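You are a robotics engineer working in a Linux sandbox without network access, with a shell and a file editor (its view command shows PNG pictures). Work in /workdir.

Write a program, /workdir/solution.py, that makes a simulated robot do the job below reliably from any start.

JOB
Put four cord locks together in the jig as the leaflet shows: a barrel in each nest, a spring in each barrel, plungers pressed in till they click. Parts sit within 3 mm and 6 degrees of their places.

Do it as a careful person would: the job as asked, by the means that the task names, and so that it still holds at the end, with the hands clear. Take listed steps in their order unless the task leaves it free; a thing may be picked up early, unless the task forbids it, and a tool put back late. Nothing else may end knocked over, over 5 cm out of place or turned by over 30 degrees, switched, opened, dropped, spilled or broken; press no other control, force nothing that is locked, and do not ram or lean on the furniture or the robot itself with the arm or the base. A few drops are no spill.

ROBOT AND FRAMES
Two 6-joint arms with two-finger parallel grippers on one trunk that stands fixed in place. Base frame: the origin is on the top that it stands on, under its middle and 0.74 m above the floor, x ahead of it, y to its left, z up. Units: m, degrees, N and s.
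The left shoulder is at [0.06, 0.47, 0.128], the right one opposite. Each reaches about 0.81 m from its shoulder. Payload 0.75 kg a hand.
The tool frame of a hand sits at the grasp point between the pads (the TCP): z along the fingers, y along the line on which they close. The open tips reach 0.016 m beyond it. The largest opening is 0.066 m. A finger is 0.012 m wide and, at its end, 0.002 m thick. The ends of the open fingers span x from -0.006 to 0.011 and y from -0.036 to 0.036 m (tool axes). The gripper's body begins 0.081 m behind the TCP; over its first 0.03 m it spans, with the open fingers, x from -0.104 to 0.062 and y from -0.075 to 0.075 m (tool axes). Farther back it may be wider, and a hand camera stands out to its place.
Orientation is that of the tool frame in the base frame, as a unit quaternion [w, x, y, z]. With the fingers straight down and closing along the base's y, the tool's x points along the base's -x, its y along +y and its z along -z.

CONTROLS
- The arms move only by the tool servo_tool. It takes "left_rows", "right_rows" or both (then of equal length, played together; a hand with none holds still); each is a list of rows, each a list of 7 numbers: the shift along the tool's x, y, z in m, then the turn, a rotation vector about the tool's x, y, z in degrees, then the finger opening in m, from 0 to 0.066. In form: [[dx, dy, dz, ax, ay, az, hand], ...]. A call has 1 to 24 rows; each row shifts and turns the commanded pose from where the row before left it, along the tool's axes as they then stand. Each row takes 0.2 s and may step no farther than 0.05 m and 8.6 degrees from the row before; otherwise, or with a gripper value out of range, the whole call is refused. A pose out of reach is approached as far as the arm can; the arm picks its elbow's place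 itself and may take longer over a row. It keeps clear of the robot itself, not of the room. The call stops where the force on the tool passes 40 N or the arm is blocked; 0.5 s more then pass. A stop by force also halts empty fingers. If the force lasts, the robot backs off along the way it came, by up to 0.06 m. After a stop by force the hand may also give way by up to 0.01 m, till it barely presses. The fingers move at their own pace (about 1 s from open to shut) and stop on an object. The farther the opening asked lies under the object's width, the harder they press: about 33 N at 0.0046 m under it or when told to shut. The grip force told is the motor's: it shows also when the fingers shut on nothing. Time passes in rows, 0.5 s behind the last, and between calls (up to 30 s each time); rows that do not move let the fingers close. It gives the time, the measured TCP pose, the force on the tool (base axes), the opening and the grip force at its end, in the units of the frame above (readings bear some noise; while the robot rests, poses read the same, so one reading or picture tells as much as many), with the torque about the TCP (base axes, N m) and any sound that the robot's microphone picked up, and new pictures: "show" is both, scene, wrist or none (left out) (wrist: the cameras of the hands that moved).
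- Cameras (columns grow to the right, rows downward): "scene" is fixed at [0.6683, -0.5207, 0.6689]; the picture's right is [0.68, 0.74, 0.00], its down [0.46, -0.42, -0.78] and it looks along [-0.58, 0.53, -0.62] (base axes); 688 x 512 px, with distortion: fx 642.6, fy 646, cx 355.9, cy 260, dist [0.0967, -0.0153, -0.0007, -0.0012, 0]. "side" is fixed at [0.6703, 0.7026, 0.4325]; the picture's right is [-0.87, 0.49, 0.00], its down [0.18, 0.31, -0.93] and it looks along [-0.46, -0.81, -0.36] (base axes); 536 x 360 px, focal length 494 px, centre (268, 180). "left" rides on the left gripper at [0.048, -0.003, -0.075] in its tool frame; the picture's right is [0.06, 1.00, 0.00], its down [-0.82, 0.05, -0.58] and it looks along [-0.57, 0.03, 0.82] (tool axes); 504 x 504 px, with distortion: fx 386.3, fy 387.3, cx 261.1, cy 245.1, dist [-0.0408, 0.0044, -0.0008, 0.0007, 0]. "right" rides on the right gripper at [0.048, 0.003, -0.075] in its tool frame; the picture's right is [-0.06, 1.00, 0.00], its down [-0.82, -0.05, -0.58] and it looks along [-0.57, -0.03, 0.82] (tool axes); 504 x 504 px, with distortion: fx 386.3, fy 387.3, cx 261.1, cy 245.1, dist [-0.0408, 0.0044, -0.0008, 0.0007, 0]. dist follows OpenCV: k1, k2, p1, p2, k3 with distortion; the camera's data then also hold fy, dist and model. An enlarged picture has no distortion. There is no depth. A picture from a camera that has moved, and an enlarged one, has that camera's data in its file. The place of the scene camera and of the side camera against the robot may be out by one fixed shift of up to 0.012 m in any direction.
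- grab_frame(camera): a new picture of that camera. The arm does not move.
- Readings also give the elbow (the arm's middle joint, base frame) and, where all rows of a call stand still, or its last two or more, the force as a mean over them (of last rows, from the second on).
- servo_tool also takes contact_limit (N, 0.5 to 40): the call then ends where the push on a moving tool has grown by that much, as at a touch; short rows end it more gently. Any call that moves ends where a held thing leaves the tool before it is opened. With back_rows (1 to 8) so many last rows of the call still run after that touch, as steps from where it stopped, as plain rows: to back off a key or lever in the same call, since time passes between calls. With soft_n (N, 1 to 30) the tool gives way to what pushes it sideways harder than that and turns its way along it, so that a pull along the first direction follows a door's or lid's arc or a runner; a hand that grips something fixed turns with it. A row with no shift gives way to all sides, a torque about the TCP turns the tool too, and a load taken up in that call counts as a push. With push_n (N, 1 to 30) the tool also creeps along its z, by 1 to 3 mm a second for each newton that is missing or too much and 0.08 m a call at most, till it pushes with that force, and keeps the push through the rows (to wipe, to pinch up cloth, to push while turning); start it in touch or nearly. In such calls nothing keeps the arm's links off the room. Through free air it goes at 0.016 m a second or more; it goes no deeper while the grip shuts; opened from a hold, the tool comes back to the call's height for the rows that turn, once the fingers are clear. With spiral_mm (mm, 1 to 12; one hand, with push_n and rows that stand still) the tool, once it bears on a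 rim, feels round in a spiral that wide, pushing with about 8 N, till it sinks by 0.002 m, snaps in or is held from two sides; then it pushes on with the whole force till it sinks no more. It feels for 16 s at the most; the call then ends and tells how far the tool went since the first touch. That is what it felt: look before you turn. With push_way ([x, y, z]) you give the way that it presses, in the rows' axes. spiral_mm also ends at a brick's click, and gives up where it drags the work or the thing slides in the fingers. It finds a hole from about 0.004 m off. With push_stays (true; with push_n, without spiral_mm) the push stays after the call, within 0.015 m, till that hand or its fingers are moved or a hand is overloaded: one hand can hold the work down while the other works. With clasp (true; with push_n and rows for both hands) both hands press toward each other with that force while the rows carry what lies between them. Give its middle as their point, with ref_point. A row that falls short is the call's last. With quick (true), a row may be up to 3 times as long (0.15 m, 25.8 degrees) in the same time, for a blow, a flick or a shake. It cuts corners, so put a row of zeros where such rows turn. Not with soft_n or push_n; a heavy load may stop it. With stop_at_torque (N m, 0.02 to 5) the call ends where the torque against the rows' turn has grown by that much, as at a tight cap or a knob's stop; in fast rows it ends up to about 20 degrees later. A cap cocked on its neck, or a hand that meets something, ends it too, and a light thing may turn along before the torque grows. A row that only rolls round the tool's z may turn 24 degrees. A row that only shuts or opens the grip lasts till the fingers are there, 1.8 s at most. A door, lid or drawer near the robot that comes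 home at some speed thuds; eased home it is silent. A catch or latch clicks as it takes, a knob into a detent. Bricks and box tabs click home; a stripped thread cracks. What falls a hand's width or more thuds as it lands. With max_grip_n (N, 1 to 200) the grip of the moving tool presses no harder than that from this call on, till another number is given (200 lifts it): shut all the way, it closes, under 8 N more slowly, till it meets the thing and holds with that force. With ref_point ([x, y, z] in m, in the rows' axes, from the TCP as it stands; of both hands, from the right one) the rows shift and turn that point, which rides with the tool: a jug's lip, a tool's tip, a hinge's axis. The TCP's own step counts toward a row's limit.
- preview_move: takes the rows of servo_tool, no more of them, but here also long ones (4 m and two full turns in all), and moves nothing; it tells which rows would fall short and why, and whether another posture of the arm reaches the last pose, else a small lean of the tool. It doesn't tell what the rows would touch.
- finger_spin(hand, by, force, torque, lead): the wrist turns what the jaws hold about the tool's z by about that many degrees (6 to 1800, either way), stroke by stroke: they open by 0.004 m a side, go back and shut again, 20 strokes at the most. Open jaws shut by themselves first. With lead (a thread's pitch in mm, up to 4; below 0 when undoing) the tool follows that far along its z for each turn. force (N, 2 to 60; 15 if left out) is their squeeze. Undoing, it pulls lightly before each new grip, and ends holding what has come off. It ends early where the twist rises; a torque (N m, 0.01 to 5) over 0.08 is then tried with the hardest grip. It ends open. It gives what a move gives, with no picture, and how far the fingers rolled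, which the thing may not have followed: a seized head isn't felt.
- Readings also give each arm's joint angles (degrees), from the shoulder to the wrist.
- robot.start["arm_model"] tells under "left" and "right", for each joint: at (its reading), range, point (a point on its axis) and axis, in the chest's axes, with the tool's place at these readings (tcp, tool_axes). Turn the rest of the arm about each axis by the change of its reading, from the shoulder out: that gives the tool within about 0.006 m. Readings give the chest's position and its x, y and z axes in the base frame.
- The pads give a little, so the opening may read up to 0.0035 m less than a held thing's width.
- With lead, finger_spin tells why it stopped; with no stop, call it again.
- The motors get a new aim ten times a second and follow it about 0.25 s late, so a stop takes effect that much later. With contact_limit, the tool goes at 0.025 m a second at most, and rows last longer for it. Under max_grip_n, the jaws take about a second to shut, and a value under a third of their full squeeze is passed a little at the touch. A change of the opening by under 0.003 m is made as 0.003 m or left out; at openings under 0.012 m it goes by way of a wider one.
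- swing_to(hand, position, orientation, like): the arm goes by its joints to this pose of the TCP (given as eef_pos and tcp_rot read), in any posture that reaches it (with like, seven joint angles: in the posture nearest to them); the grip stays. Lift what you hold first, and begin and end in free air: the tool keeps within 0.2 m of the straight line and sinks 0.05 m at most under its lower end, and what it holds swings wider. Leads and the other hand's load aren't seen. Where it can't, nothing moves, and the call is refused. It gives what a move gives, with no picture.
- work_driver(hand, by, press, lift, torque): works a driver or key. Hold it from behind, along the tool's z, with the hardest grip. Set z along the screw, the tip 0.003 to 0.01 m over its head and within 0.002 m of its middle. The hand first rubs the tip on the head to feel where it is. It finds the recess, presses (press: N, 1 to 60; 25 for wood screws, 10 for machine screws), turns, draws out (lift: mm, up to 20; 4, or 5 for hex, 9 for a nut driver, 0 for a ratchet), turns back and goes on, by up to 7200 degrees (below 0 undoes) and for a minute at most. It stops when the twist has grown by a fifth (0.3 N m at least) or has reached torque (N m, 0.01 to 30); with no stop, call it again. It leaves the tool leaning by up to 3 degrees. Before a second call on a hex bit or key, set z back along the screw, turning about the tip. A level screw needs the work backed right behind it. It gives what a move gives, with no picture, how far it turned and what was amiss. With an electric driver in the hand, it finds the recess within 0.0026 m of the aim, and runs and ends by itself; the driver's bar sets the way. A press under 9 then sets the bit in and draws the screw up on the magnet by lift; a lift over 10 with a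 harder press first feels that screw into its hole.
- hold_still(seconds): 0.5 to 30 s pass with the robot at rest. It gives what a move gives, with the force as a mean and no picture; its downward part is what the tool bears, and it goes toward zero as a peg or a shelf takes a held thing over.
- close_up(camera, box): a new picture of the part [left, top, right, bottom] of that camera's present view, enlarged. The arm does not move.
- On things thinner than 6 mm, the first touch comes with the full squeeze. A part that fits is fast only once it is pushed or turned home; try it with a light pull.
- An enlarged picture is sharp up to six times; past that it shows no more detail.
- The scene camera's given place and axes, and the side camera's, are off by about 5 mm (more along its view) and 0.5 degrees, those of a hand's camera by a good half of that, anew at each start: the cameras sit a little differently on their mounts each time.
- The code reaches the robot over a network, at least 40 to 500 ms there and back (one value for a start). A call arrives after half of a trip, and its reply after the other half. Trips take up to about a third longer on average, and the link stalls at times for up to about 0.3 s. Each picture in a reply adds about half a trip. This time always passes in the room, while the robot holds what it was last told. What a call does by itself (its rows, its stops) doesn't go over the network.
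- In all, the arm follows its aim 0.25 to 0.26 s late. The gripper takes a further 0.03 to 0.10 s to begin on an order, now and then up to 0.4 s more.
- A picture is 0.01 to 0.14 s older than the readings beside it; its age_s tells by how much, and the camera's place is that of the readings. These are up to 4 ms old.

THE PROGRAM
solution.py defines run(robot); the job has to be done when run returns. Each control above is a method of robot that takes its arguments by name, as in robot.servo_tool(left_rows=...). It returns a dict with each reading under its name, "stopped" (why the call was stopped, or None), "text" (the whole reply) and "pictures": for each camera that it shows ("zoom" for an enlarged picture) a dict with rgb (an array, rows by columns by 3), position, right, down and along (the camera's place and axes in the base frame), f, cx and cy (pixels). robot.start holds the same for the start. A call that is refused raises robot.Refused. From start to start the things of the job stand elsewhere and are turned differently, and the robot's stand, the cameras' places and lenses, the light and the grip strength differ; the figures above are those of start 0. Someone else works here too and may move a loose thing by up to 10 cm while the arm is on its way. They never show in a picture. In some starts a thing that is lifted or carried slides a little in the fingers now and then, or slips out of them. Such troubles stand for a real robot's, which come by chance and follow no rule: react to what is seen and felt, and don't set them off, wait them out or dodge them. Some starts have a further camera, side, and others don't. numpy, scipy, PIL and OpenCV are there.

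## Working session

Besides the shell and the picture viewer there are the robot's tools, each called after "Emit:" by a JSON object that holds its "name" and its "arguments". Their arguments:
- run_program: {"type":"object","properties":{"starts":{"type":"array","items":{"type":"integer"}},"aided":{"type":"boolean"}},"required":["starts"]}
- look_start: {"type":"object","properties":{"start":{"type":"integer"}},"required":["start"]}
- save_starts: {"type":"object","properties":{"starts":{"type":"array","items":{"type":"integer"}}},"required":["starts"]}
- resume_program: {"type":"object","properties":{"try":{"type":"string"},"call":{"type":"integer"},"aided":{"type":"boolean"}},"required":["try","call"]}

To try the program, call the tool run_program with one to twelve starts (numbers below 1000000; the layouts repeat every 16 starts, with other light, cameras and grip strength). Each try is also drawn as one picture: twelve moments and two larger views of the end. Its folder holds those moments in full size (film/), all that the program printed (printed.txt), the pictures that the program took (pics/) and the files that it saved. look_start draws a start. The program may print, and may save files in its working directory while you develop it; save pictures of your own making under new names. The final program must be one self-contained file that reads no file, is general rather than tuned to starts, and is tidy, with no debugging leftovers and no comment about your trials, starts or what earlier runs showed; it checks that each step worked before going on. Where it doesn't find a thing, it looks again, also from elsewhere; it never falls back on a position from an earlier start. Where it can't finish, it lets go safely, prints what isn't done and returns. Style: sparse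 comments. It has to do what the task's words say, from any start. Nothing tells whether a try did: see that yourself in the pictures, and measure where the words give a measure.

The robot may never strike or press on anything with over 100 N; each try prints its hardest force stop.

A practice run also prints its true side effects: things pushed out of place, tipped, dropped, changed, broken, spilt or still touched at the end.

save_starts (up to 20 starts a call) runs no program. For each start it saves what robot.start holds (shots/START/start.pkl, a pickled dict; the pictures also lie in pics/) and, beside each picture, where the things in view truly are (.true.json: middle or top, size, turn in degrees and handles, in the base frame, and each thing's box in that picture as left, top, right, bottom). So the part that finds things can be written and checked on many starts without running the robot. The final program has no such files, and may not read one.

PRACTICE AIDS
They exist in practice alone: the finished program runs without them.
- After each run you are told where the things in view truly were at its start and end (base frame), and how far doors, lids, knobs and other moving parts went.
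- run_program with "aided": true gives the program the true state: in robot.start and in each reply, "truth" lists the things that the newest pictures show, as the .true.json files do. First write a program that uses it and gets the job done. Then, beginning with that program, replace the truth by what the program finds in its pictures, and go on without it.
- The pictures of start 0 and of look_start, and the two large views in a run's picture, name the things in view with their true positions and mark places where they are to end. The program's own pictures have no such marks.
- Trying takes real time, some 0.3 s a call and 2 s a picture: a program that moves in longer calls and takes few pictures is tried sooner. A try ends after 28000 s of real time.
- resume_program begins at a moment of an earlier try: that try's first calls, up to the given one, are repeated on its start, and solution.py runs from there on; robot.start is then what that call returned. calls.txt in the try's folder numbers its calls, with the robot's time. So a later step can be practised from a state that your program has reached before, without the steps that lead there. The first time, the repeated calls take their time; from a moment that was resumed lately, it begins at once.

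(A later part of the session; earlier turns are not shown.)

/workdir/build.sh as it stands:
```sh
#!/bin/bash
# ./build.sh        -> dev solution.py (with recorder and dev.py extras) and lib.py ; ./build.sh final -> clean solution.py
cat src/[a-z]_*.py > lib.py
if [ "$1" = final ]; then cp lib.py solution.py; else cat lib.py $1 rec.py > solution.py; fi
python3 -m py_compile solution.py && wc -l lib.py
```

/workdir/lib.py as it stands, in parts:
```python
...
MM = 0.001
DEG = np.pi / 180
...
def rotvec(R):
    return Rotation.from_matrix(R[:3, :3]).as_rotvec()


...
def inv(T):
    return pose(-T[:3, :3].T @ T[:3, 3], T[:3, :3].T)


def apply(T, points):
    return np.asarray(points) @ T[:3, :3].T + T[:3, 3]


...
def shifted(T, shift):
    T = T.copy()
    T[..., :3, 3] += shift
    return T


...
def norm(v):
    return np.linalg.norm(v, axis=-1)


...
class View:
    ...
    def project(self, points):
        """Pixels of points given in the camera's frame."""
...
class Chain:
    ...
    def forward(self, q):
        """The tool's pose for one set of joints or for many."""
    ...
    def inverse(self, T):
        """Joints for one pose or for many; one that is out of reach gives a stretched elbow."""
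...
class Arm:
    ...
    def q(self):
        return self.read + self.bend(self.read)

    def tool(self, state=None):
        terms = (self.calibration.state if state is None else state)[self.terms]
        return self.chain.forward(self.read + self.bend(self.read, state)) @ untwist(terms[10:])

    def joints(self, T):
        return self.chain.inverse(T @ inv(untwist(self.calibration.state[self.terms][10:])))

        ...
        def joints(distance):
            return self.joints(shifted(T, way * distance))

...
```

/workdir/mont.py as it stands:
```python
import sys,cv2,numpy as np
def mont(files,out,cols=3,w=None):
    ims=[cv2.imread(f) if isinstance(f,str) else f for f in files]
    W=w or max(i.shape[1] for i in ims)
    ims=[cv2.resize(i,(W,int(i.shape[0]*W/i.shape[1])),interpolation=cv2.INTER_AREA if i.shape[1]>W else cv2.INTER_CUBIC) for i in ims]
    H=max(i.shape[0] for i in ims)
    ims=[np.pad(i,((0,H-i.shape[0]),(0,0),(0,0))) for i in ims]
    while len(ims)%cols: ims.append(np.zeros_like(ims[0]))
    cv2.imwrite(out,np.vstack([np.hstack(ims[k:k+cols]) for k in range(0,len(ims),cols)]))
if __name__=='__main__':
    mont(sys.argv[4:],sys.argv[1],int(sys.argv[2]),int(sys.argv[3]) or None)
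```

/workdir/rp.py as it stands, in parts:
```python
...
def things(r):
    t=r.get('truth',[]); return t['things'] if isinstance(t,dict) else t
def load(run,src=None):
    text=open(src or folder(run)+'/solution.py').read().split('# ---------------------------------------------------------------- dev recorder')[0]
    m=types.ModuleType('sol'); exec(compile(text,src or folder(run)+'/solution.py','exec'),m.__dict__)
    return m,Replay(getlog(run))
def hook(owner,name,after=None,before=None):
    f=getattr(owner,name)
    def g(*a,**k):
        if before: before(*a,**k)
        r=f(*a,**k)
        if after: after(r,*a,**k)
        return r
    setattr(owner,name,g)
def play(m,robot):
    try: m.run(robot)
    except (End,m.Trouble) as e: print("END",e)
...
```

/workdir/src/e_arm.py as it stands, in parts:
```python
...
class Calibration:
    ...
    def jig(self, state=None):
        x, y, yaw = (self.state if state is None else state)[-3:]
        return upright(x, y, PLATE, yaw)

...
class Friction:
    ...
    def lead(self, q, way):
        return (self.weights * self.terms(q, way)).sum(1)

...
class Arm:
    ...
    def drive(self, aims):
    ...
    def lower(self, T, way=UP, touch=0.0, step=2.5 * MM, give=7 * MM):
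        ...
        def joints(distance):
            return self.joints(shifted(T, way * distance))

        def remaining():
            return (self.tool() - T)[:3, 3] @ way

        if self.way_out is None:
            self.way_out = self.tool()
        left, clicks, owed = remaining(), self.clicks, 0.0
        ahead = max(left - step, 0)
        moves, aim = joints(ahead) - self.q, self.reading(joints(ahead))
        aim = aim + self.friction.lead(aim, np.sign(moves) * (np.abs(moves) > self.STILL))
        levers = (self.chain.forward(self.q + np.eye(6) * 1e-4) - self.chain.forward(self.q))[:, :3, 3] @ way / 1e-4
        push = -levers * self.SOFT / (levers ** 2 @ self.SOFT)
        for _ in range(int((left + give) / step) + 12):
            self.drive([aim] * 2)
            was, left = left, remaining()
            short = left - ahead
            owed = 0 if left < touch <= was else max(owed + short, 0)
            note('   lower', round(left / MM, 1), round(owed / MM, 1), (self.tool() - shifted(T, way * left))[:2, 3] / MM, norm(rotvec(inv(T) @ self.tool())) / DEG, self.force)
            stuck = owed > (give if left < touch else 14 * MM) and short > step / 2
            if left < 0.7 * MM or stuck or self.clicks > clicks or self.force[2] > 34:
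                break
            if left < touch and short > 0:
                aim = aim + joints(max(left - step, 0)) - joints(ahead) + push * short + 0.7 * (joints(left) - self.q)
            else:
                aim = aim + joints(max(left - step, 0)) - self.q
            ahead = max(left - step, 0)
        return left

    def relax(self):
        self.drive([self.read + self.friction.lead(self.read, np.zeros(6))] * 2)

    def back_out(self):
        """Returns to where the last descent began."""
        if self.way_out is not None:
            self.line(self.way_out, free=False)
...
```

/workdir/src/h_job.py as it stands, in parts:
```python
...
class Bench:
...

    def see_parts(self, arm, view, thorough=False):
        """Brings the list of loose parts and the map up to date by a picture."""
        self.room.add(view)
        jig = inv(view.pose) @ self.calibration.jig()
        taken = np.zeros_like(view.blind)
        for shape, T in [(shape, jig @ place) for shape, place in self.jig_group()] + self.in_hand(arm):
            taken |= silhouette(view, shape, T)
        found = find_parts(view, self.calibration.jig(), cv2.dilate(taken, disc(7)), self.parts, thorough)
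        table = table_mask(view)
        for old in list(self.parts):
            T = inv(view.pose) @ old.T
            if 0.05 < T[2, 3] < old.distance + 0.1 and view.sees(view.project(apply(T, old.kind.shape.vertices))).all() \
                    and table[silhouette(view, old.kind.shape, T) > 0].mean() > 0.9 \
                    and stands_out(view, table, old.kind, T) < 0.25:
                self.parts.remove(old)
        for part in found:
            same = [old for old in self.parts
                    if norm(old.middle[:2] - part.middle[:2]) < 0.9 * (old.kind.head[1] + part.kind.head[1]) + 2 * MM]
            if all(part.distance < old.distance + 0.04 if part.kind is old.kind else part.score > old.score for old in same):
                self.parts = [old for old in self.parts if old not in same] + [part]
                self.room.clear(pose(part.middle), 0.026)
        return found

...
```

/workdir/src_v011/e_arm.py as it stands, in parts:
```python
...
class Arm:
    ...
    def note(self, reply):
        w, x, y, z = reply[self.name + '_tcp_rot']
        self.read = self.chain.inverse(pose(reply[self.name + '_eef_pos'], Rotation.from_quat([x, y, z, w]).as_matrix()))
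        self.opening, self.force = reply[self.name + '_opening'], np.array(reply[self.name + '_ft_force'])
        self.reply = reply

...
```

Emit:
{"name": "run_program", "arguments": {"starts": [0,1,2,4,5,11,8,9], "aided": true}}

```text
start 0: the program ran to its end; ended at 818 s after 640 calls; force stops 0; side effects: none; picture: runs/015_start0/film.png
truly, at the start (base frame, m): cord lock barrel middle [0.288, -0.237, 0.016], turned 109.0 degrees; steel spring middle [-0.015, -0.148, 0.008], turned 99.0 degrees; cord lock barrel middle [0.276, -0.179, 0.016], turned 135.0 degrees; steel spring middle [0.188, -0.098, 0.008], turned 99.0 degrees; cord lock barrel middle [0.136, -0.252, 0.016], turned 48.0 degrees; steel spring middle [0.043, -0.157, 0.008], turned 91.0 degrees; cord lock barrel middle [0.24, -0.125, 0.016], turned 111.0 degrees; steel spring middle [0.095, -0.213, 0.008], turned 61.0 degrees; cord lock plunger middle [0.238, 0.206, 0.014], turned 92.0 degrees; cord lock plunger middle [0.041, 0.203, 0.014], turned 71.0 degrees; cord lock plunger middle [0.183, 0.211, 0.014], turned 86.0 degrees; cord lock plunger middle [0.157, 0.299, 0.014], turned 94.0 degrees
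truly, at the end (base frame, m): cord lock barrel middle [0.126, 0.094, 0.026], turned 90.0 degrees; cord lock barrel middle [0.126, -0.018, 0.026], turned 90.0 degrees; steel spring middle [0.127, 0.093, 0.021], turned -172.0 degrees; cord lock barrel middle [0.126, -0.074, 0.026], turned 90.0 degrees; cord lock barrel middle [0.126, 0.038, 0.026], turned -90.0 degrees; steel spring middle [0.126, 0.038, 0.021], turned -139.0 degrees; cord lock plunger middle [0.126, -0.074, 0.043], turned 91.0 degrees; cord lock plunger middle [0.126, 0.038, 0.043], turned 91.0 degrees; cord lock plunger middle [0.126, -0.018, 0.043], turned -90.0 degrees; cord lock plunger middle [0.126, 0.094, 0.043], turned 91.0 degrees
All four cord locks are put together.

start 1: the program ran to its end; ended at 1404 s after 860 calls; force stops 0; side effects: none; picture: runs/015_start1/film.png
truly, at the start (base frame, m): cord lock barrel middle [-0.001, 0.338, 0.016], turned -119.0 degrees; cord lock barrel middle [-0.018, 0.244, 0.016], turned -91.0 degrees; steel spring middle [0.253, 0.102, 0.008], turned -75.0 degrees; cord lock barrel middle [0.031, 0.188, 0.016], turned -95.0 degrees; steel spring middle [0.208, 0.333, 0.008], turned -79.0 degrees; cord lock barrel middle [0.086, 0.277, 0.016], turned -112.0 degrees; steel spring middle [0.264, 0.177, 0.008], turned -97.0 degrees; cord lock plunger middle [-0.002, -0.17, 0.014], turned -114.0 degrees; cord lock plunger middle [0.178, -0.098, 0.014], turned -92.0 degrees; cord lock plunger middle [0.276, -0.145, 0.014], turned -88.0 degrees; cord lock plunger middle [0.041, -0.09, 0.014], turned -58.0 degrees; shock cord reel middle [0.5, -0.43, 0.043], turned 30.0 degrees; shock cord reel middle [0.52, -0.31, 0.043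], turned 154.0 degrees; leaflet middle [0.447, 0.153, 0.133], turned -79.0 degrees
truly, at the end (base frame, m): cord lock barrel middle [0.124, 0.124, 0.026], turned -90.0 degrees; cord lock barrel middle [0.124, 0.012, 0.026], turned 90.0 degrees; cord lock barrel middle [0.124, -0.044, 0.026], turned -90.0 degrees; cord lock barrel middle [0.124, 0.068, 0.026], turned -90.0 degrees; cord lock plunger middle [0.124, 0.068, 0.043], turned 90.0 degrees; cord lock plunger middle [0.124, 0.124, 0.043], turned -91.0 degrees; cord lock plunger middle [0.124, -0.044, 0.043], turned -89.0 degrees; cord lock plunger middle [0.124, 0.012, 0.043], turned -91.0 degrees; shock cord reel middle [0.5, -0.43, 0.043], turned 30.0 degrees; shock cord reel middle [0.52, -0.31, 0.043], turned 154.0 degrees; leaflet middle [0.447, 0.153, 0.133], turned -79.0 degrees
All four cord locks are put together.

start 2: the program ran to its end; ended at 1635 s after 954 calls; force stops 0; side effects: none; picture: runs/015_start2/film.png
truly, at the start (base frame, m): cord lock barrel middle [-0.006, 0.318, 0.016], turned -109.0 degrees; steel spring middle [0.101, 0.315, 0.008], turned -78.0 degrees; cord lock barrel middle [-0.028, 0.149, 0.016], turned -60.0 degrees; steel spring middle [0.053, 0.137, 0.008], turned -58.0 degrees; cord lock barrel middle [0.043, 0.29, 0.016], turned -78.0 degrees; steel spring middle [0.195, 0.199, 0.008], turned -68.0 degrees; cord lock barrel middle [0.057, 0.23, 0.016], turned -106.0 degrees; steel spring middle [0.207, 0.294, 0.008], turned -87.0 degrees; cord lock plunger middle [-0.043, -0.066, 0.014], turned -126.0 degrees; cord lock plunger middle [0.05, -0.129, 0.014], turned -91.0 degrees; cord lock plunger middle [0.237, -0.164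, 0.014], turned -71.0 degrees; cord lock plunger middle [0.163, -0.184, 0.014], turned -82.0 degrees; shock cord reel middle [0.5, -0.43, 0.043], turned 30.0 degrees; shock cord reel middle [0.52, -0.31, 0.043], turned 154.0 degrees; leaflet middle [0.389, 0.012, 0.133], turned -86.0 degrees
truly, at the end (base frame, m): cord lock barrel middle [0.124, 0.124, 0.026], turned 90.0 degrees; cord lock barrel middle [0.124, -0.044, 0.026], turned -90.0 degrees; cord lock barrel middle [0.124, 0.068, 0.026], turned 90.0 degrees; steel spring middle [0.126, -0.045, 0.044], turned -151.0 degrees; cord lock barrel middle [0.124, 0.012, 0.026], turned -90.0 degrees; cord lock plunger middle [-0.043, -0.066, 0.014], turned -126.0 degrees; cord lock plunger middle [0.124, 0.124, 0.043], turned -90.0 degrees; cord lock plunger middle [0.237, -0.164, 0.014], turned -71.0 degrees; cord lock plunger middle [0.163, -0.184, 0.014], turned -82.0 degrees; shock cord reel middle [0.5, -0.43, 0.043], turned 30.0 degrees; shock cord reel middle [0.52, -0.31, 0.043], turned 154.0 degrees
Stopped: no plunger could be put into nest 3
Not done: the plunger in nest 1, the plunger in nest 2, the plunger in nest 3

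start 4: the program ran to its end; ended at 802 s after 416 calls; force stops 0; side effects: none; picture: runs/015_start4/film.png
truly, at the start (base frame, m): cord lock barrel middle [0.04, 0.293, 0.016], turned -113.0 degrees; steel spring middle [0.024, 0.22, 0.008], turned -68.0 degrees; cord lock barrel middle [0.028, 0.159, 0.016], turned -64.0 degrees; steel spring middle [0.093, 0.269, 0.008], turned -64.0 degrees; cord lock barrel middle [0.087, 0.344, 0.016], turned -69.0 degrees; cord lock barrel middle [0.099, 0.221, 0.016], turned -58.0 degrees; steel spring middle [0.191, 0.096, 0.008], turned -99.0 degrees; cord lock plunger middle [0.203, -0.051, 0.014], turned -124.0 degrees; cord lock plunger middle [0.046, -0.153, 0.014], turned -121.0 degrees; cord lock plunger middle [0.161, -0.149, 0.014], turned -122.0 degrees; cord lock plunger middle [0.032, -0.254, 0.014], turned -109.0 degrees; shock cord reel middle [0.5, -0.43, 0.043], turned 30.0 degrees; shock cord reel middle [0.52, -0.31, 0.043], turned 154.0 degrees; leaflet middle [0.417, 0.158, 0.133], turned -104.0 degrees
truly, at the end (base frame, m): cord lock barrel middle [0.124, 0.124, 0.026], turned -90.0 degrees; steel spring middle [0.024, 0.22, 0.008], turned -68.0 degrees; cord lock barrel middle [0.124, -0.044, 0.026], turned -90.0 degrees; steel spring middle [0.093, 0.269, 0.008], turned -64.0 degrees; cord lock barrel middle [0.087, 0.344, 0.016], turned -69.0 degrees; cord lock barrel middle [0.124, 0.012, 0.026], turned 90.0 degrees; steel spring middle [0.191, 0.096, 0.008], turned -99.0 degrees; cord lock plunger middle [0.203, -0.051, 0.014], turned -124.0 degrees; cord lock plunger middle [0.046, -0.153, 0.014], turned -121.0 degrees; cord lock plunger middle [0.161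, -0.149, 0.014], turned -122.0 degrees; cord lock plunger middle [0.032, -0.254, 0.014], turned -109.0 degrees; shock cord reel middle [0.5, -0.43, 0.043], turned 30.0 degrees; shock cord reel middle [0.533, -0.319, 0.043], turned 158.0 degrees; leaflet middle [0.417, 0.158, 0.133], turned -104.0 degrees
Stopped: no barrel could be put into nest 3
Not done: the barrel in nest 3, the spring in nest 1, the spring in nest 2, the spring in nest 3, the spring in nest 4, the plunger in nest 1, the plunger in nest 2, the plunger in nest 3, the plunger in nest 4

start 5: the program ran to its end; ended at 891 s after 688 calls; force stops 0; side effects: none; picture: runs/015_start5/film.png
truly, at the start (base frame, m): cord lock barrel middle [0.14, 0.339, 0.016], turned -92.0 degrees; steel spring middle [0.039, 0.234, 0.008], turned -116.0 degrees; cord lock barrel middle [0.016, 0.165, 0.016], turned -106.0 degrees; cord lock barrel middle [-0.005, 0.29, 0.016], turned -74.0 degrees; steel spring middle [0.152, 0.266, 0.008], turned -122.0 degrees; cord lock barrel middle [0.108, 0.24, 0.016], turned -87.0 degrees; steel spring middle [0.12, 0.295, 0.008], turned -111.0 degrees; cord lock plunger middle [0.028, -0.147, 0.014], turned -101.0 degrees; cord lock plunger middle [0.097, -0.197, 0.014], turned -110.0 degrees; cord lock plunger middle [0.089, -0.144, 0.014], turned -69.0 degrees; cord lock plunger middle [0.118, -0.241, 0.014], turned -51.0 degrees; shock cord reel middle [0.5, -0.43, 0.043], turned 30.0 degrees; shock cord reel middle [0.52, -0.31, 0.043], turned 154.0 degrees; leaflet middle [0.328, -0.008, 0.133], turned -92.0 degrees
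truly, at the end (base frame, m): cord lock barrel middle [0.124, 0.124, 0.026], turned -90.0 degrees; cord lock barrel middle [0.124, -0.044, 0.026], turned -90.0 degrees; cord lock barrel middle [0.124, 0.068, 0.026], turned -90.0 degrees; cord lock barrel middle [0.124, 0.012, 0.026], turned -90.0 degrees; cord lock plunger middle [0.124, 0.012, 0.043], turned -90.0 degrees; cord lock plunger middle [0.124, -0.044, 0.043], turned -89.0 degrees; cord lock plunger middle [0.124, 0.124, 0.044], turned -91.0 degrees; cord lock plunger middle [0.124, 0.068, 0.043], turned 90.0 degrees; shock cord reel middle [0.5, -0.43, 0.043], turned 30.0 degrees; shock cord reel middle [0.52, -0.31, 0.043], turned 154.0 degrees
All four cord locks are put together.

start 11: the program ran to its end; ended at 1616 s after 922 calls; force stops 0; side effects: none; picture: runs/015_start11/film.png
truly, at the start (base frame, m): cord lock barrel middle [0.268, -0.228, 0.016], turned 61.0 degrees; steel spring middle [0.065, -0.149, 0.008], turned 65.0 degrees; cord lock barrel middle [0.21, -0.094, 0.016], turned 120.0 degrees; steel spring middle [0.07, -0.191, 0.008], turned 64.0 degrees; cord lock barrel middle [0.147, -0.271, 0.016], turned 87.0 degrees; steel spring middle [-0.01, -0.144, 0.008], turned 66.0 degrees; cord lock barrel middle [0.045, -0.099, 0.016], turned 97.0 degrees; steel spring middle [-0.026, -0.071, 0.008], turned 107.0 degrees; cord lock plunger middle [0.061, 0.232, 0.014], turned 70.0 degrees; cord lock plunger middle [0.227, 0.159, 0.014], turned 117.0 degrees; cord lock plunger middle [-0.004, 0.131, 0.014], turned 71.0 degrees; cord lock plunger middle [0.226, 0.264, 0.014], turned 100.0 degrees
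truly, at the end (base frame, m): cord lock barrel middle [0.126, 0.094, 0.026], turned -90.0 degrees; cord lock barrel middle [0.126, -0.074, 0.026], turned 90.0 degrees; cord lock barrel middle [0.126, 0.038, 0.026], turned 90.0 degrees; cord lock barrel middle [0.126, -0.018, 0.026], turned 90.0 degrees; cord lock plunger middle [0.126, 0.094, 0.043], turned 91.0 degrees; cord lock plunger middle [0.126, -0.074, 0.043], turned 90.0 degrees; cord lock plunger middle [0.126, -0.018, 0.043], turned -90.0 degrees; cord lock plunger middle [0.126, 0.038, 0.043], turned 91.0 degrees
All four cord locks are put together.

start 8: the program ran to its end; ended at 878 s after 662 calls; force stops 0; side effects: none; picture: runs/015_start8/film.png
truly, at the start (base frame, m): cord lock barrel middle [0.032, 0.321, 0.016], turned -99.0 degrees; steel spring middle [0.184, 0.283, 0.008], turned -55.0 degrees; cord lock barrel middle [-0.012, 0.21, 0.016], turned -88.0 degrees; steel spring middle [0.041, 0.164, 0.008], turned -73.0 degrees; cord lock barrel middle [0.134, 0.342, 0.016], turned -96.0 degrees; steel spring middle [0.184, 0.352, 0.008], turned -72.0 degrees; cord lock barrel middle [0.033, 0.117, 0.016], turned -51.0 degrees; steel spring middle [0.147, 0.283, 0.008], turned -55.0 degrees; cord lock plunger middle [0.063, -0.162, 0.014], turned -115.0 degrees; cord lock plunger middle [0.022, -0.23, 0.014], turned -77.0 degrees; cord lock plunger middle [0.112, -0.181, 0.014], turned -89.0 degrees; cord lock plunger middle [0.2, -0.129, 0.014], turned -62.0 degrees; shock cord reel middle [0.5, -0.43, 0.043], turned 30.0 degrees; shock cord reel middle [0.52, -0.31, 0.043], turned 154.0 degrees
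truly, at the end (base frame, m): cord lock barrel middle [0.124, 0.124, 0.026], turned -90.0 degrees; cord lock barrel middle [0.124, 0.012, 0.026], turned -90.0 degrees; cord lock barrel middle [0.124, 0.068, 0.026], turned 90.0 degrees; steel spring middle [0.124, 0.123, 0.021], turned 124.0 degrees; cord lock barrel middle [0.124, -0.044, 0.026], turned -90.0 degrees; steel spring middle [0.124, 0.067, 0.021], turned 135.0 degrees; cord lock plunger middle [0.124, 0.068, 0.043], turned -90.0 degrees; cord lock plunger middle [0.124, -0.044, 0.043], turned -89.0 degrees; cord lock plunger middle [0.124, 0.012, 0.043], turned -90.0 degrees; cord lock plunger middle [0.124, 0.124, 0.043], turned -91.0 degrees; shock cord reel middle [0.5, -0.43, 0.043], turned 30.0 degrees; shock cord reel middle [0.52, -0.31, 0.043], turned 154.0 degrees; leaflet middle [0.385, 0.064, 0.133], turned -83.0 degrees
All four cord locks are put together.

start 9: the program ran to its end; ended at 1084 s after 683 calls; force stops 0; side effects: none; picture: runs/015_start9/film.png
truly, at the start (base frame, m): cord lock barrel middle [0.124, 0.342, 0.016], turned -75.0 degrees; steel spring middle [0.097, 0.279, 0.008], turned -114.0 degrees; cord lock barrel middle [-0.023, 0.133, 0.016], turned -82.0 degrees; steel spring middle [0.261, 0.195, 0.008], turned -126.0 degrees; cord lock barrel middle [-0.001, 0.204, 0.016], turned -69.0 degrees; steel spring middle [0.263, 0.303, 0.008], turned -53.0 degrees; cord lock barrel middle [0.028, 0.114, 0.016], turned -50.0 degrees; steel spring middle [0.207, 0.105, 0.008], turned -77.0 degrees; cord lock plunger middle [0.193, -0.171, 0.014], turned -69.0 degrees; cord lock plunger middle [0.078, -0.235, 0.014], turned -114.0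 degrees; cord lock plunger middle [0.022, -0.116, 0.014], turned -104.0 degrees; cord lock plunger middle [0.154, -0.266, 0.014], turned -63.0 degrees; shock cord reel middle [0.5, -0.43, 0.043], turned 30.0 degrees; shock cord reel middle [0.52, -0.31, 0.043], turned 154.0 degrees; leaflet middle [0.454, 0.037, 0.133], turned -96.0 degrees
truly, at the end (base frame, m): cord lock barrel middle [0.124, 0.124, 0.026], turned -90.0 degrees; cord lock barrel middle [0.124, 0.068, 0.026], turned -90.0 degrees; cord lock barrel middle [0.124, -0.044, 0.026], turned -90.0 degrees; cord lock barrel middle [0.124, 0.012, 0.026], turned -90.0 degrees; steel spring middle [0.124, -0.044, 0.021], turned 9.0 degrees; cord lock plunger middle [0.124, 0.012, 0.043], turned 90.0 degrees; cord lock plunger middle [0.124, -0.044, 0.043], turned -89.0 degrees; cord lock plunger middle [0.124, 0.068, 0.043], turned 90.0 degrees; cord lock plunger middle [0.124, 0.124, 0.043], turned 90.0 degrees; shock cord reel middle [0.5, -0.43, 0.043], turned 30.0 degrees; shock cord reel middle [0.52, -0.31, 0.043], turned 154.0 degrees
All four cord locks are put together.
```

```bash
cd /workdir; cp -r src src_v015; cat tmp/ev3.txt; cat > tmp/nt.sh <<'E'
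#!/bin/bash
# compact notes
for r in "$@"; do echo "== $r"; grep -v -e lower -e '^   load' runs/$r/notes.txt | sed -E 's/ +/ /g; s/([0-9]\.[0-9])[0-9]+/\1/g' | grep -v '^grip' | cut -c1-110 | uniq -c | sed -E 's/^ +1 //' | tr '\n' ';' ; echo; done
E
chmod +x tmp/nt.sh; tmp/nt.sh 015_start2 015_start4
```

```text
636.6636738777161 502 missed Counter({'barrel': 18, 'spring': 15, 'plunger': 5})
[(('barrel', 'barrel', False), 11), (('barrel', 'barrel', True), 334), (('barrel', 'near', True), 4), (('barrel', 'none', False), 5), (('barrel', 'none', True), 1), (('plunger', 'near', True), 3), (('plunger', 'plunger', False), 4), (('plunger', 'plunger', True), 303), (('spring', 'barrel', False), 1), (('spring', 'barrel', True), 4), (('spring', 'near', False), 2), (('spring', 'near', True), 13), (('spring', 'none', False), 2), (('spring', 'none', True), 1), (('spring', 'spring', False), 4), (('spring', 'spring', True), 411)]
== 015_start2
fill barrel 0 [2.8 3.8 inf 1.4];insert barrel left 0 0.0 0.6 57.3; seated barrel 0.8 159 [-0.1 0.3 0.3 0.2 0.0 -0.1];fill barrel 1 [4.2 inf 2.5 ];insert barrel left 1 1.0 15.0 72.7; seated barrel 0.8 172 [ 0.1 -0.3 -0.3 -0.6 0.0 -0.0];fill barrel 2 [3.4 7.2];insert barrel left 2 0.3 15.6 104.6; seated barrel 0.8 149 [ 0.6 0.2 0.6 0.3 -0.2 0.0];fill barrel 3 [6.9];insert barrel left 3 0.6 17.2 118.9; seated barrel 0.7 144 [ 0.3 0.0 -0.2 0.0 -0.5 0.0];fill spring 0 [1.0 1.0 0.9 5.7];insert spring left 0 37.3 8.7 58.3;TROUBLE the spring did not go in;insert spring left 0 25.1 9.0 59.8; seated spring 0.4 44 [ 0.0 -0.1 -0.0 0.0 -0. -0. ];fill spring 1 [0.4 5.3 0.9];insert spring left 1 25.1 0.8 74.9; seated spring 0.8 42 [ 0.4 -0.0 -0.3 0.0 0.1 0. ];fill spring 2 [5.3 0.7];insert spring left 2 24.4 5.8 89.4; seated spring 0.7 42 [ 0.2 -0.0 -0.2 -0.0 0.0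 -0. ];fill spring 3 [4.6];insert spring left 3 24.3 23.9 113.4; seated spring 0.8 44 [-0.2 0.1 -0.3 -0.0 -0.0 0. ];fill plunger 3 [8.4];insert plunger right 3 20.7 15.6 45.3;pressed 1; seated plunger 0.6 142 [-0.0 0.1 0.5 0.2 -0.5 -0.2];      7 fill plunger 2 [];fill plunger 2 [16.2];TROUBLE the right hand fell short;     16 fill plunger 2 [inf];
== 015_start4
fill barrel 0 [ 1.4 13.2 1.3 inf];insert barrel left 0 -0.1 0.4 57.1; seated barrel 0.9 173 [ 0.1 -0.0 -0.2 0.1 -0.2 0.0];fill barrel 1 [8.9 inf 0.8];insert barrel left 1 0.2 7.6 74.0; seated barrel 0.8 175 [-0.1 -0.2 0.3 -0.1 0.2 0.0];fill barrel 3 [5.9 inf];insert barrel left 3 0.8 16.1 90.4; seated barrel 0.6 151 [-0.2 0.3 -0.3 -0.2 -0.0 0.4];      4 fill barrel 2 [inf];fill barrel 2 [9.4];TROUBLE the barrel is not where it was seen;     19 fill barrel 2 [];
```

```bash
cd /workdir && for k in 0 1 5 8 9 11; do echo "== $k"; grep -e TROUBLE -e 'set down' -e lost -e '^fill.*\[\]' -e 'pressed 0' runs/015_start$k/notes.txt | uniq -c; done; grep -h seated runs/015*/notes.txt | awk '{print $2, $3}' | sort -k1,1 -k2,2n | awk '{a[$1]=a[$1]" "substr($2,1,4)} END{for(k in a) print k, substr(a[k],1,150)}'
```

```text
== 0
      1 TROUBLE the barrel did not go in
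      1 TROUBLE the grip missed the spring
      2 TROUBLE the spring is not where it was seen
      1 fill spring 0 []
== 1
      1 fill plunger 2 []
      1 TROUBLE the plunger did not go in
      6 fill plunger 1 []
      7 fill plunger 0 []
== 5
      1 set down barrel [-36. 168.   0.] 0.0
      1 TROUBLE the spring is not where it was seen
      2 fill spring 3 []
== 8
      1 TROUBLE the barrel did not go in
      1 TROUBLE the spring did not go in
      2 TROUBLE the plunger did not go in
== 9
      1 TROUBLE the jig was not found
      1 TROUBLE the plunger is not where it was seen
      1 TROUBLE the plunger did not go in
      1 fill plunger 1 []
== 11
      1 TROUBLE the jig was not found
      1 TROUBLE the barrel did not go in
     15 fill barrel 0 []
barrel  0.62 0.62 0.63 0.65 0.70 0.70 0.71 0.71 0.72 0.74 0.74 0.75 0.76 0.77 0.77 0.77 0.77 0.78 0.79 0.79 0.81 0.81 0.82 0.82 0.83 0.83 0.83 0.85 0.85 0.88
plunger  0.50 0.52 0.61 0.61 0.62 0.62 0.62 0.63 0.63 0.63 0.63 0.66 0.66 0.68 0.69 0.69 0.70 0.72 0.74 0.75 0.75 0.75 0.78 0.79 0.79
spring  0.49 0.54 0.55 0.60 0.61 0.61 0.63 0.64 0.65 0.67 0.70 0.71 0.71 0.73 0.74 0.78 0.78 0.79 0.80 0.80 0.82 0.83 0.83 0.84 0.85 0.86 0.88 0.89
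```

```bash
cd /workdir && for k in 0 1 2 8 9 11; do echo "== $k"; awk '/^   load/{buf=""} {buf=buf"\n"$0} /did not go in/{print buf}' runs/015_start$k/notes.txt | sed -E 's/ +/ /g; s/([0-9]\.[0-9])[0-9]+/\1/g' ; done | cut -c1-100; cat tmp/moves.py; OMP_NUM_THREADS=1 ./py tmp/moves.py 015_start4 | cut -c1-200 | head -20
```

```text
== 0

 load 0.8 0.8 [-0.2 -0.1 0.4 -0.4 -0.0 -0.0]
 lower 19.6 0.0 [-0.5 -2.1 ] 0.1 [ 3. 23.5 0. ]
 lower 20.0 2.8 [-0.4 -2. ] 0.1 [-2.5 -6.1 -5.3]
 lower 24.0 9.4 [-0.0 1.3] 0.6 [-1.8 -9.9 -3.6]
 lower 25.4 13.3 [0.0 1.8] 0.6 [ -2.6 -17.6 -4.3]
 lower 25.4 15.7 [0.5 0.8] 0.4 [ -2. -11.8 -1.5]
insert barrel right 2 25.8 0.2 56.2
TROUBLE the barrel did not go in
== 1

 load 0.7 0.7 [-0.0 -0.0 0.1 0.1 -0.2 0.3]
 lower 22.4 0.1 [ 0.5 -1.3] 0.2 [ 1.7 24.2 0.9]
 lower 22.7 2.8 [ 1.0 -1.7] 0.2 [-0.9 -5.9 -6.7]
 lower 23.2 5.9 [ 1.0 -0.5] 0.4 [0.3 5.8 0.1]
 lower 23.4 8.6 [-0.0 0.8] 0.8 [-0.4 -5. -3.3]
 lower 25.5 13.1 [-0.2 -0.0] 0.5 [ -1.3 -12.3 -3.3]
 lower 27.2 17.4 [-0.2 -0.0] 0.3 [ -0.6 -18.9 -3.6]
insert plunger right 2 48.7 7.6 52.0
TROUBLE the plunger did not go in
== 2

 load 0.6 0.8 [-1.9 0.1 2.6 -0.1 0.3 0.0]
 lower 15.6 1.6 [-0.2 -0.4] 0.2 [ 0.4 -16.7 -0.7]
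 lower 14.4 2.9 [ 0.0 -0.0] 0.2 [ 1.5 -19.1 0.6]
 lower 12.8 3.8 [0.6 0.5 ] 0.3 [ 1.4 -17.9 1.1]
 lower 12.8 6.3 [0.6 0.5 ] 0.2 [ 0.3 -10.5 0.6]
 lower 12.9 8.9 [0.5 0.1 ] 0.3 [ 2.6 -7.3 1.8]
 lower 12.6 11.1 [-0.4 -0.0] 0.4 [-0.6 1.7 0.8]
 lower 12.6 13.6 [-0.4 -0.2] 0.4 [-1.3 12.1 -1.9]
 lower 12.8 16.4 [ 0.2 -0.1] 0.3 [0.7 7.7 1.5]
insert spring left 0 37.3 8.7 58.3
TROUBLE the spring did not go in
== 8

 load 0.8 0.8 [-0.1 -0.1 -0.1 -0.1 -0.4 0.1]
 lower 19.5 1.3 [ 0.3 -0.2] 0.1 [ 1.6 -20.4 1.4]
 lower 17.3 1.6 [0.6 0.2] 0.1 [ 2.1 -14.3 -1.1]
 lower 11.8 0.0 [0.5 1.1] 0.2 [ 2. -19.8 -0.3]
 lower 13.1 3.8 [0.3 0.9] 0.1 [-1.2 7.1 -4.7]
 lower 13.8 7.0 [0.1 0.1] 0.4 [-1. 10.9 -3.4]
 lower 14.7 10.4 [-0.5 -0.4] 0.5 [-0.9 15.4 -2.9]
 lower 16.6 14.8 [-0.7 -1.6] 0.6 [-1.5 11.9 -1.7]
insert barrel left 0 17.1 0.2 54.9
TROUBLE the barrel did not go in

 load 0.6 0.6 [-0.0 -0.3 -0.3 -0.0 -0.2 0.0]
 lower 14.5 0.0 [1.3 0.6] 0.0 [ 0.3 -21.9 -0.8]
 lower 14.7 2.7 [1.4 0.2] 0.1 [ 1.7 -20.3 -0.8]
 lower 14.2 4.7 [ 0.4 -0.5] 0.4 [ 1.8 -19. 0.7]
 lower 13.4 6.4 [0.2 0.0] 0.4 [ 1.4 -13.4 -0.2]
 lower 13.5 9.0 [-0.1 0.0] 0.4 [ 0.8 -5.1 -1.1]
 lower 13.8 11.8 [-0.4 0.6] 0.2 [-1.2 14. -5. ]
 lower 14.0 14.5 [-0.3 -0.0] 0.3 [-0.5 4.9 -0.1]
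insert spring left 0 38.5 8.0 60.9
TROUBLE the spring did not go in

 load 0.6 0.6 [ 0.3 -0.0 -0.7 0.1 -0.0 0.0]
 lower 18.4 0.6 [ 0.5 -0.0] 0.1 [ 2.1 23.9 0.4]
 lower 15.2 0.0 [ 0.4 -0.4 ] 0.2 [ 3.5 24.1 0.1]
 lower 15.4 2.7 [ 0.7 -0.6] 0.1 [ 1.7 6.6 -3.5]
 lower 15.7 5.5 [ 0.6 -0.5 ] 0.2 [ 0.6 10.8 0.5]
 lower 16.2 8.5 [0.3 1.3] 0.7 [ 1.7 13.6 1.8]
 lower 16.1 10.9 [-0.4 -0.8] 0.1 [ -1.4 -12.6 -3.7]
 lower 16.3 13.6 [-0.4 -0.6] 0.1 [-1.3 -7.3 -0.5]
 lower 16.5 16.3 [-0.4 -0.3] 0.3 [ -2.8 -16.6 -2. ]
insert plunger right 2 37.9 8.6 56.7
TROUBLE the plunger did not go in

 load 0.5 0.5 [-0.5 -0.1 -0.0 0.2 0.6 -0.3]
 lower 19.6 0.8 [ 0.0 -0.5] 0.2 [ 3.3 21.2 -0.1]
 lower 19.9 3.5 [-1.2 -0.2] 0.1 [ 2.9 8.8 -1.1]
 lower 20.1 6.3 [-1. 0.7] 0.5 [ 1.6 11.2 0.8]
 lower 19.9 8.6 [-0.2 -0.2] 0.5 [ 0.4 4.6 -0.7]
 lower 20.1 11.2 [-0.6 -1.2] 0.3 [ -2.4 -11.5 -3. ]
 lower 20.1 13.8 [ 0.1 -0.4] 0.3 [-1.1 -4.5 0.8]
 lower 20.9 17.1 [1.0 0.7] 0.3 [ -1.9 -19.5 -2.3]
insert plunger right 1 42.4 1.1 65.3
TROUBLE the plunger did not go in
== 9

 load 0.6 0.6 [-0.7 -0.1 1.5 0.3 0.7 -0.6]
 lower 20.6 2.7 [0.7 1.3] 0.4 [ 1.8 21. 0. ]
 lower 16.9 1.5 [0.6 0.1 ] 0.4 [ 1.9 24.3 2.2]
 lower 14.7 1.9 [-0. -0.1] 0.1 [ 1.4 26.5 1.9]
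 lower 12.2 1.9 [-0.7 -0.5 ] 0.1 [ 0.7 13.5 -2.3]
 lower 13.4 5.5 [-1.9 -0.8] 0.3 [ -1. -10.7 -6. ]
 lower 14.5 9.1 [ 0.7 -0.4] 0.4 [-1.5 -2.4 -3.2]
 lower 14.4 11.5 [0.6 0.3] 0.5 [-0.2 -5. -2.8]
 lower 16.1 15.8 [-0.3 1.0] 0.4 [ -1. -15. -3.9]
insert plunger right 2 37.6 8.4 44.3
TROUBLE the plunger did not go in
== 11

 load 0.8 0.8 [-0.4 -0.0 0.3 0.0 -0.2 -0.0]
 lower 18.2 0.0 [-0.7 0.2] 0.1 [ 3. 23.7 -0.2]
 lower 17.7 2.0 [-0.2 0.2] 0.3 [ 3.3 24. 0.1]
 lower 17.7 4.5 [ 0.7 -0.0] 0.5 [ 1.8 10.8 -2.3]
 lower 18.9 8.2 [ 0.8 -1.2] 0.2 [ -1.1 -11.8 -5.5]
 lower 19.8 11.6 [ 0.9 -0.4] 0.2 [-1.7 -5.1 -0.7]
 lower 20.2 14.5 [0.4 0.6 ] 0.4 [ 0.1 -4.8 0.4]
insert barrel right 3 20.7 15.7 58.9
TROUBLE the barrel did not go in
from rp import *
import sys
for run in sys.argv[1:]:
    log=getlog(run); first=None
    known=[]
    for n,(nm,k,r) in enumerate(log):
        if isinstance(r,str): continue
        if 'left_eef_pos' in r: last=r
        for t in things(r):
            if 'cord lock' not in t['name'] and 'spring' not in t['name']: continue
            c=np.array(t['centre'])*1000
            held=any(np.linalg.norm(np.array(last[h+'_eef_pos'])*1000-c)<40 and last[h+'_opening']<0.0235 for h in ('left','right'))
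            if held or (abs(c[0]-125)<5 and -80<c[1]<130 and c[2]>20): continue
            if not any(nm2==t['name'] and np.linalg.norm(c2-c)<2.5 for nm2,c2 in known):
                known.append((t['name'],c))
                if n>60: print(run,n,t['name'],c,t.get('yaw'),t.get('tilt'))
```

```bash
cd /workdir; cat > tmp/low.py <<'E'
from rp import *
import sys
for run in sys.argv[1:]:
    m,robot=load(run); m.note=lambda *a:None
    D=[]; cur=[None]
    def bl(s,T,way=m.UP,touch=0,**k): cur[0]=dict(T=T,way=way,touch=touch,k=k,arm=s.name,load=s.load.name if s.load else None,n=robot.n,q=[s.q.copy()],read=[s.read.copy()],aim=[s.chain.inverse(s.command)],tool=[s.tool()],force=[s.force],fr=s.friction.weights.copy(),t=[s.reply['time_s']],line=[s.joints(m.shifted(T,way*d)) for d in (0,0.01,0.02)])
    def al(r,s,*a,**k): cur[0]['left']=r; D.append(cur[0]); cur[0]=None
    def ad(r,s,aims):
        c=cur[0]
        if c: c['q'].append(s.q.copy()); c['read'].append(s.read.copy()); c['aim'].append(aims[-1].copy()); c['tool'].append(s.tool()); c['force'].append(s.force); c['t'].append(s.reply['time_s'])
    hook(m.Arm,'lower',before=bl,after=al); hook(m.Arm,'drive',after=ad)
    play(m,robot); pickle.dump(D,open('tmp/low_%s.pkl'%run,'wb')); print(run,len(D))
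E
export OMP_NUM_THREADS=1; ./py tmp/low.py 015_start8 > tmp/c1.txt & ./py tmp/low.py 015_start0; wait; cat > tmp/low2.py <<'E'
from rp import *
import lib as m
for run in ('015_start0','015_start8'):
  for d in pickle.load(open('tmp/low_%s.pkl'%run,'rb')):
    if d['load'] and 0<d['touch']<1 and d['left']>d['touch']:
        print(run,d['n'],d['load'],'q',d['q'][0]/m.DEG,'per 2.5mm',(d['line'][0]-d['line'][1])[[1,2,4]]/m.DEG/4)
        for k in range(len(d['q'])):
            e=(d['tool'][k]-d['T'])[:3,3]*1000
            print('  t %.1f'%(d['t'][k]-d['t'][0]),e.round(1),'lead',(d['aim'][k]-d['read'][k])[[1,2,4]]/m.DEG,'dq',(d['read'][k]-d['read'][max(k-1,0)])[[1,2,4]]/m.DEG,'daim',(d['aim'][k]-d['aim'][max(k-1,0)])[[1,2,4]]/m.DEG)
E
./py tmp/low2.py
```

```text
All four cord locks are put together.
015_start0 30
015_start0 149 barrel q [82.38 47.13 55.74 -0.02 77.47 82.16] per 2.5mm [ 0.15  0.22 -0.38]
  t 0.0 [ 0.   2.1 24.6] lead [-1.62  0.31 -0.34] dq [0. 0. 0.] daim [0. 0. 0.]
  t 1.0 [-0.5 -2.1 19.6] lead [-2.48 -0.42  0.16] dq [-0.33  1.55 -0.76] daim [-1.18  0.82 -0.26]
  t 2.0 [-0.4 -2.  20. ] lead [-1.9  -0.89  0.03] dq [-0.08  0.08 -0.11] daim [ 0.5  -0.39 -0.25]
  t 2.9 [-0.1  1.3 24. ] lead [-1.34 -0.6  -0.17] dq [-0.01 -0.79  0.11] daim [ 0.56 -0.5  -0.09]
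  t 3.9 [ 0.   1.8 25.4] lead [-1.04 -0.37 -0.05] dq [ 0.04 -0.35  0.31] daim [ 0.35 -0.12  0.43]
  t 4.8 [ 0.5  0.8 25.4] lead [-0.79 -0.31  0.07] dq [-0.02  0.03  0.23] daim [0.23 0.08 0.34]
015_start8 111 barrel q [-82.63  48.58  53.93  -0.23  78.13  96.94] per 2.5mm [ 0.15  0.23 -0.38]
  t 0.0 [-0.5 -0.2 20.7] lead [-1.6  -0.2  -0.21] dq [0. 0. 0.] daim [0. 0. 0.]
  t 1.1 [ 0.4 -0.3 19.5] lead [-2.48  0.39 -0.56] dq [-0.01  0.26 -0.39] daim [-0.88  0.85 -0.73]
  t 2.2 [ 0.7  0.2 17.3] lead [-2.48  0.45 -0.68] dq [ 0.01  0.42 -0.43] daim [ 0.01  0.48 -0.55]
  t 3.2 [ 0.5  1.2 11.8] lead [-2.26 -0.52  0.26] dq [-0.1   1.25 -1.39] daim [ 0.12  0.28 -0.46]
  t 4.3 [ 0.3  0.9 13.1] lead [-1.72 -0.74  0.11] dq [-0.03 -0.2   0.24] daim [ 0.52 -0.43  0.1 ]
  t 5.3 [ 0.2  0.1 13.8] lead [-1.2  -1.03  0.29] dq [-0.04 -0.06 -0.12] daim [ 0.47 -0.35  0.05]
  t 6.4 [-0.5 -0.5 14.7] lead [-0.71 -1.24  0.52] dq [-0.02 -0.14  0.05] daim [ 0.47 -0.35  0.28]
  t 7.4 [-0.7 -1.7 16.6] lead [-0.34 -1.04  0.57] dq [ 0.07 -0.5   0.32] daim [ 0.44 -0.3   0.37]
015_start8 288 spring q [-84.63  44.    59.95   6.33  71.21 -56.98] per 2.5mm [ 0.15  0.24 -0.39]
  t 0.0 [-0.2 -0.7 17.3] lead [-1.7  -0.18 -0.09] dq [0. 0. 0.] daim [0. 0. 0.]
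  t 1.0 [ 1.4  0.6 14.5] lead [-2.74 -0.02 -0.22] dq [-0.1   0.73 -0.65] daim [-1.14  0.88 -0.77]
  t 2.1 [ 1.4  0.2 14.7] lead [-2.47  0.04 -0.37] dq [-0.08  0.11 -0.25] daim [ 0.19  0.17 -0.4 ]
  t 3.1 [ 0.5 -0.6 14.2] lead [-2.22 -0.03 -0.17] dq [ 0.01  0.11 -0.33] daim [ 0.26  0.04 -0.12]
  t 4.2 [ 0.3  0.  13.4] lead [-1.85 -0.34  0.17] dq [-0.08  0.3  -0.21] daim [ 0.28 -0.02  0.13]
  t 5.2 [-0.1  0.  13.5] lead [-1.43 -0.58  0.37] dq [-0.01 -0.    0.02] daim [ 0.41 -0.24  0.22]
  t 6.3 [-0.5  0.6 13.8] lead [-1.11 -0.6   0.11] dq [ 0.09 -0.23  0.47] daim [ 0.41 -0.25  0.21]
  t 7.3 [-0.4 -0.1 14. ] lead [-0.78 -0.65  0.09] dq [-0.01  0.   -0.2 ] daim [ 0.31 -0.05 -0.22]
015_start8 523 plunger q [82.56 45.3  55.69  0.93 70.75 -7.95] per 2.5mm [ 0.13  0.26 -0.39]
  t 0.0 [-0.5 -0.1 20.2] lead [-1.71 -0.35 -0.19] dq [0. 0. 0.] daim [0. 0. 0.]
  t 1.1 [ 0.6 -0.  18.4] lead [-2.73 -0.02 -0.14] dq [-0.04  0.45 -0.65] daim [-1.06  0.78 -0.6 ]
  t 2.2 [ 0.5 -0.4 15.2] lead [-2.58 -0.43  0.27] dq [-0.06  0.74 -0.84] daim [ 0.09  0.33 -0.43]
  t 3.2 [ 0.8 -0.7 15.4] lead [-2.32 -0.36 -0.05] dq [ 0.04 -0.12  0.22] daim [ 0.3  -0.05 -0.1 ]
  t 4.3 [ 0.7 -0.5 15.7] lead [-2.03 -0.34 -0.27] dq [-0.04  0.02 -0.07] daim [ 0.25  0.05 -0.29]
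  t 5.3 [ 0.4  1.4 16.2] lead [-1.66 -0.48  0.24] dq [-0.09  0.13 -0.68] daim [ 0.28 -0.01 -0.17]
  t 6.4 [-0.4 -0.8 16.1] lead [-1.35 -0.54  0.  ] dq [ 0.04 -0.13  0.82] daim [ 0.35 -0.2   0.58]
  t 7.4 [-0.4 -0.6 16.3] lead [-1.02 -0.6  -0.2 ] dq [-0.02 -0.   -0.05] daim [ 0.31 -0.06 -0.25]
  t 8.5 [-0.4 -0.3 16.5] lead [-0.7  -0.63 -0.33] dq [ 0.   -0.04 -0.03] daim [ 0.32 -0.08 -0.16]
015_start8 580 plunger q [82.08 39.39 64.62 -1.08 75.79 82.64] per 2.5mm [ 0.15  0.25 -0.4 ]
  t 0.0 [ 0.5  0.8 21.4] lead [-1.78  0.22 -0.57] dq [0. 0. 0.] daim [0. 0. 0.]
  t 1.0 [ 0.  -0.5 19.6] lead [-2.59 -0.01 -0.13] dq [-0.49  1.17 -1.12] daim [-1.3   0.94 -0.68]
  t 2.1 [-1.2 -0.3 19.9] lead [-2.24 -0.05 -0.26] dq [-0.01 -0.04  0.03] daim [ 0.35 -0.08 -0.1 ]
  t 3.1 [-1.   0.7 20.1] lead [-1.85 -0.15 -0.02] dq [-0.05  0.03 -0.33] daim [ 0.34 -0.07 -0.09]
  t 4.2 [-0.2 -0.3 19.9] lead [-1.36 -0.53  0.31] dq [-0.12  0.25 -0.06] daim [ 0.37 -0.13  0.27]
  t 5.2 [-0.6 -1.2 20.1] lead [-0.98 -0.65  0.01] dq [ 0.12 -0.23  0.59] daim [ 0.5  -0.35  0.3 ]
  t 6.3 [ 0.1 -0.4 20.1] lead [-0.57 -0.82  0.05] dq [-0.03  0.03 -0.31] daim [ 0.38 -0.14 -0.27]
  t 7.3 [ 1.   0.8 20.9] lead [-0.38 -0.48 -0.18] dq [ 0.21 -0.51  0.29] daim [ 0.4  -0.18  0.05]
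```

```bash
cd /workdir && python3 - <<'E'
s=open('src/e_arm.py').read()
a=s.index("        left, clicks, owed = remaining(), self.clicks, 0.0"); b=s.index("        return left\n")
s=s[:a]+'''        left, clicks, owed = remaining(), self.clicks, 0.0
        ahead, course = max(left - step, 0), joints(0) - self.q
        # A joint that is ahead waits for the others: to turn back it would have to cross its whole friction.
        steady = np.sign(course) * (np.abs(course) > 0.5 * DEG)

        def onward(moves):
            return np.where(moves * steady < 0, 0, moves)

        moves = onward(joints(ahead) - self.q)
        ways = np.where(steady, steady, np.sign(moves) * (np.abs(moves) > self.STILL))
        aim = self.read + moves + self.friction.lead(self.read, ways)
        levers = (self.chain.forward(self.q + np.eye(6) * 1e-4) - self.chain.forward(self.q))[:, :3, 3] @ way / 1e-4
        push = -levers * self.SOFT / (levers ** 2 @ self.SOFT)
        for _ in range(int((left + give) / step) + 12):
            self.drive([aim] * 2)
            was, left = left, remaining()
            short, before = left - ahead, ahead
            owed = 0 if left < touch <= was else max(owed + short, 0)
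            note('   lower', round(left / MM, 1), round(owed / MM, 1), (self.tool() - shifted(T, way * left))[:2, 3] / MM, norm(rotvec(inv(T) @ self.tool())) / DEG, self.force)
            stuck = owed > (give if left < touch else 20 * MM) and short > step / 2
            if left < 0.7 * MM or stuck or self.clicks > clicks or self.force[2] > 34:
                break
            ahead = max(min(left - step, ahead), 0)
            if left < touch and short > 0:
                aim = aim + joints(ahead) - joints(before) + push * short + 0.7 * (joints(left) - self.q)
            else:
                aim = aim + onward(joints(ahead) - self.q)
'''+s[b:]
open('src/e_arm.py','w').write(s)
E
./build.sh
cat > tmp/hu.py <<'E'
from rp import *
import sys
run=sys.argv[1]; lo,hi=int(sys.argv[2]),int(sys.argv[3])
ims=[]
m,robot=load(run); m.note=lambda *a:None
robot.log=robot.log[:hi]
last={}
def sj(r,s,arm,view):
    if robot.n<lo: return
    last['v']=(view,arm,r is not None and round(r.support,2))
    im=view.rgb[...,::-1].copy()
    for t in things(robot.last):
        if 'lock' in t['name'] or 'spring' in t['name']:
            p=m.apply(m.inv(view.pose),[t['centre']])
            cv2.circle(im,tuple(view.project(p)[0].astype(int).tolist()),14,(255,0,255),1)
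    for n in m.NESTS: cv2.circle(im,tuple(view.project(m.apply(m.inv(view.pose)@s.calibration.jig()@n,[(0,0,0.01)]))[0].astype(int).tolist()),5,(0,0,255),-1)
    cv2.putText(im,'%d %s j%s s%d'%(robot.n,arm.name[0],last['v'][2],arm.sightings),(5,30),0,1,(0,255,255),2); ims.append(im)
def sp(r,s,arm,view,*a):
    if robot.n<lo or not ims: return
    cv2.putText(ims[-1],' '.join(p.kind.name[0] for p in r),(5,60),0,1,(0,255,255),2)
hook(m.Bench,'see_jig',after=sj); hook(m.Bench,'see_parts',after=sp)
play(m,robot); print(len(ims))
mont(ims[:30],sys.argv[4],6,260)
E
export OMP_NUM_THREADS=1; ./py tmp/hu.py 015_start2 0 125 tmp/o.png & ./py tmp/hu.py 015_start11 0 150 tmp/o2.png; wait
```

```text
1555 lib.py
END log ends
30
END log ends
22
```

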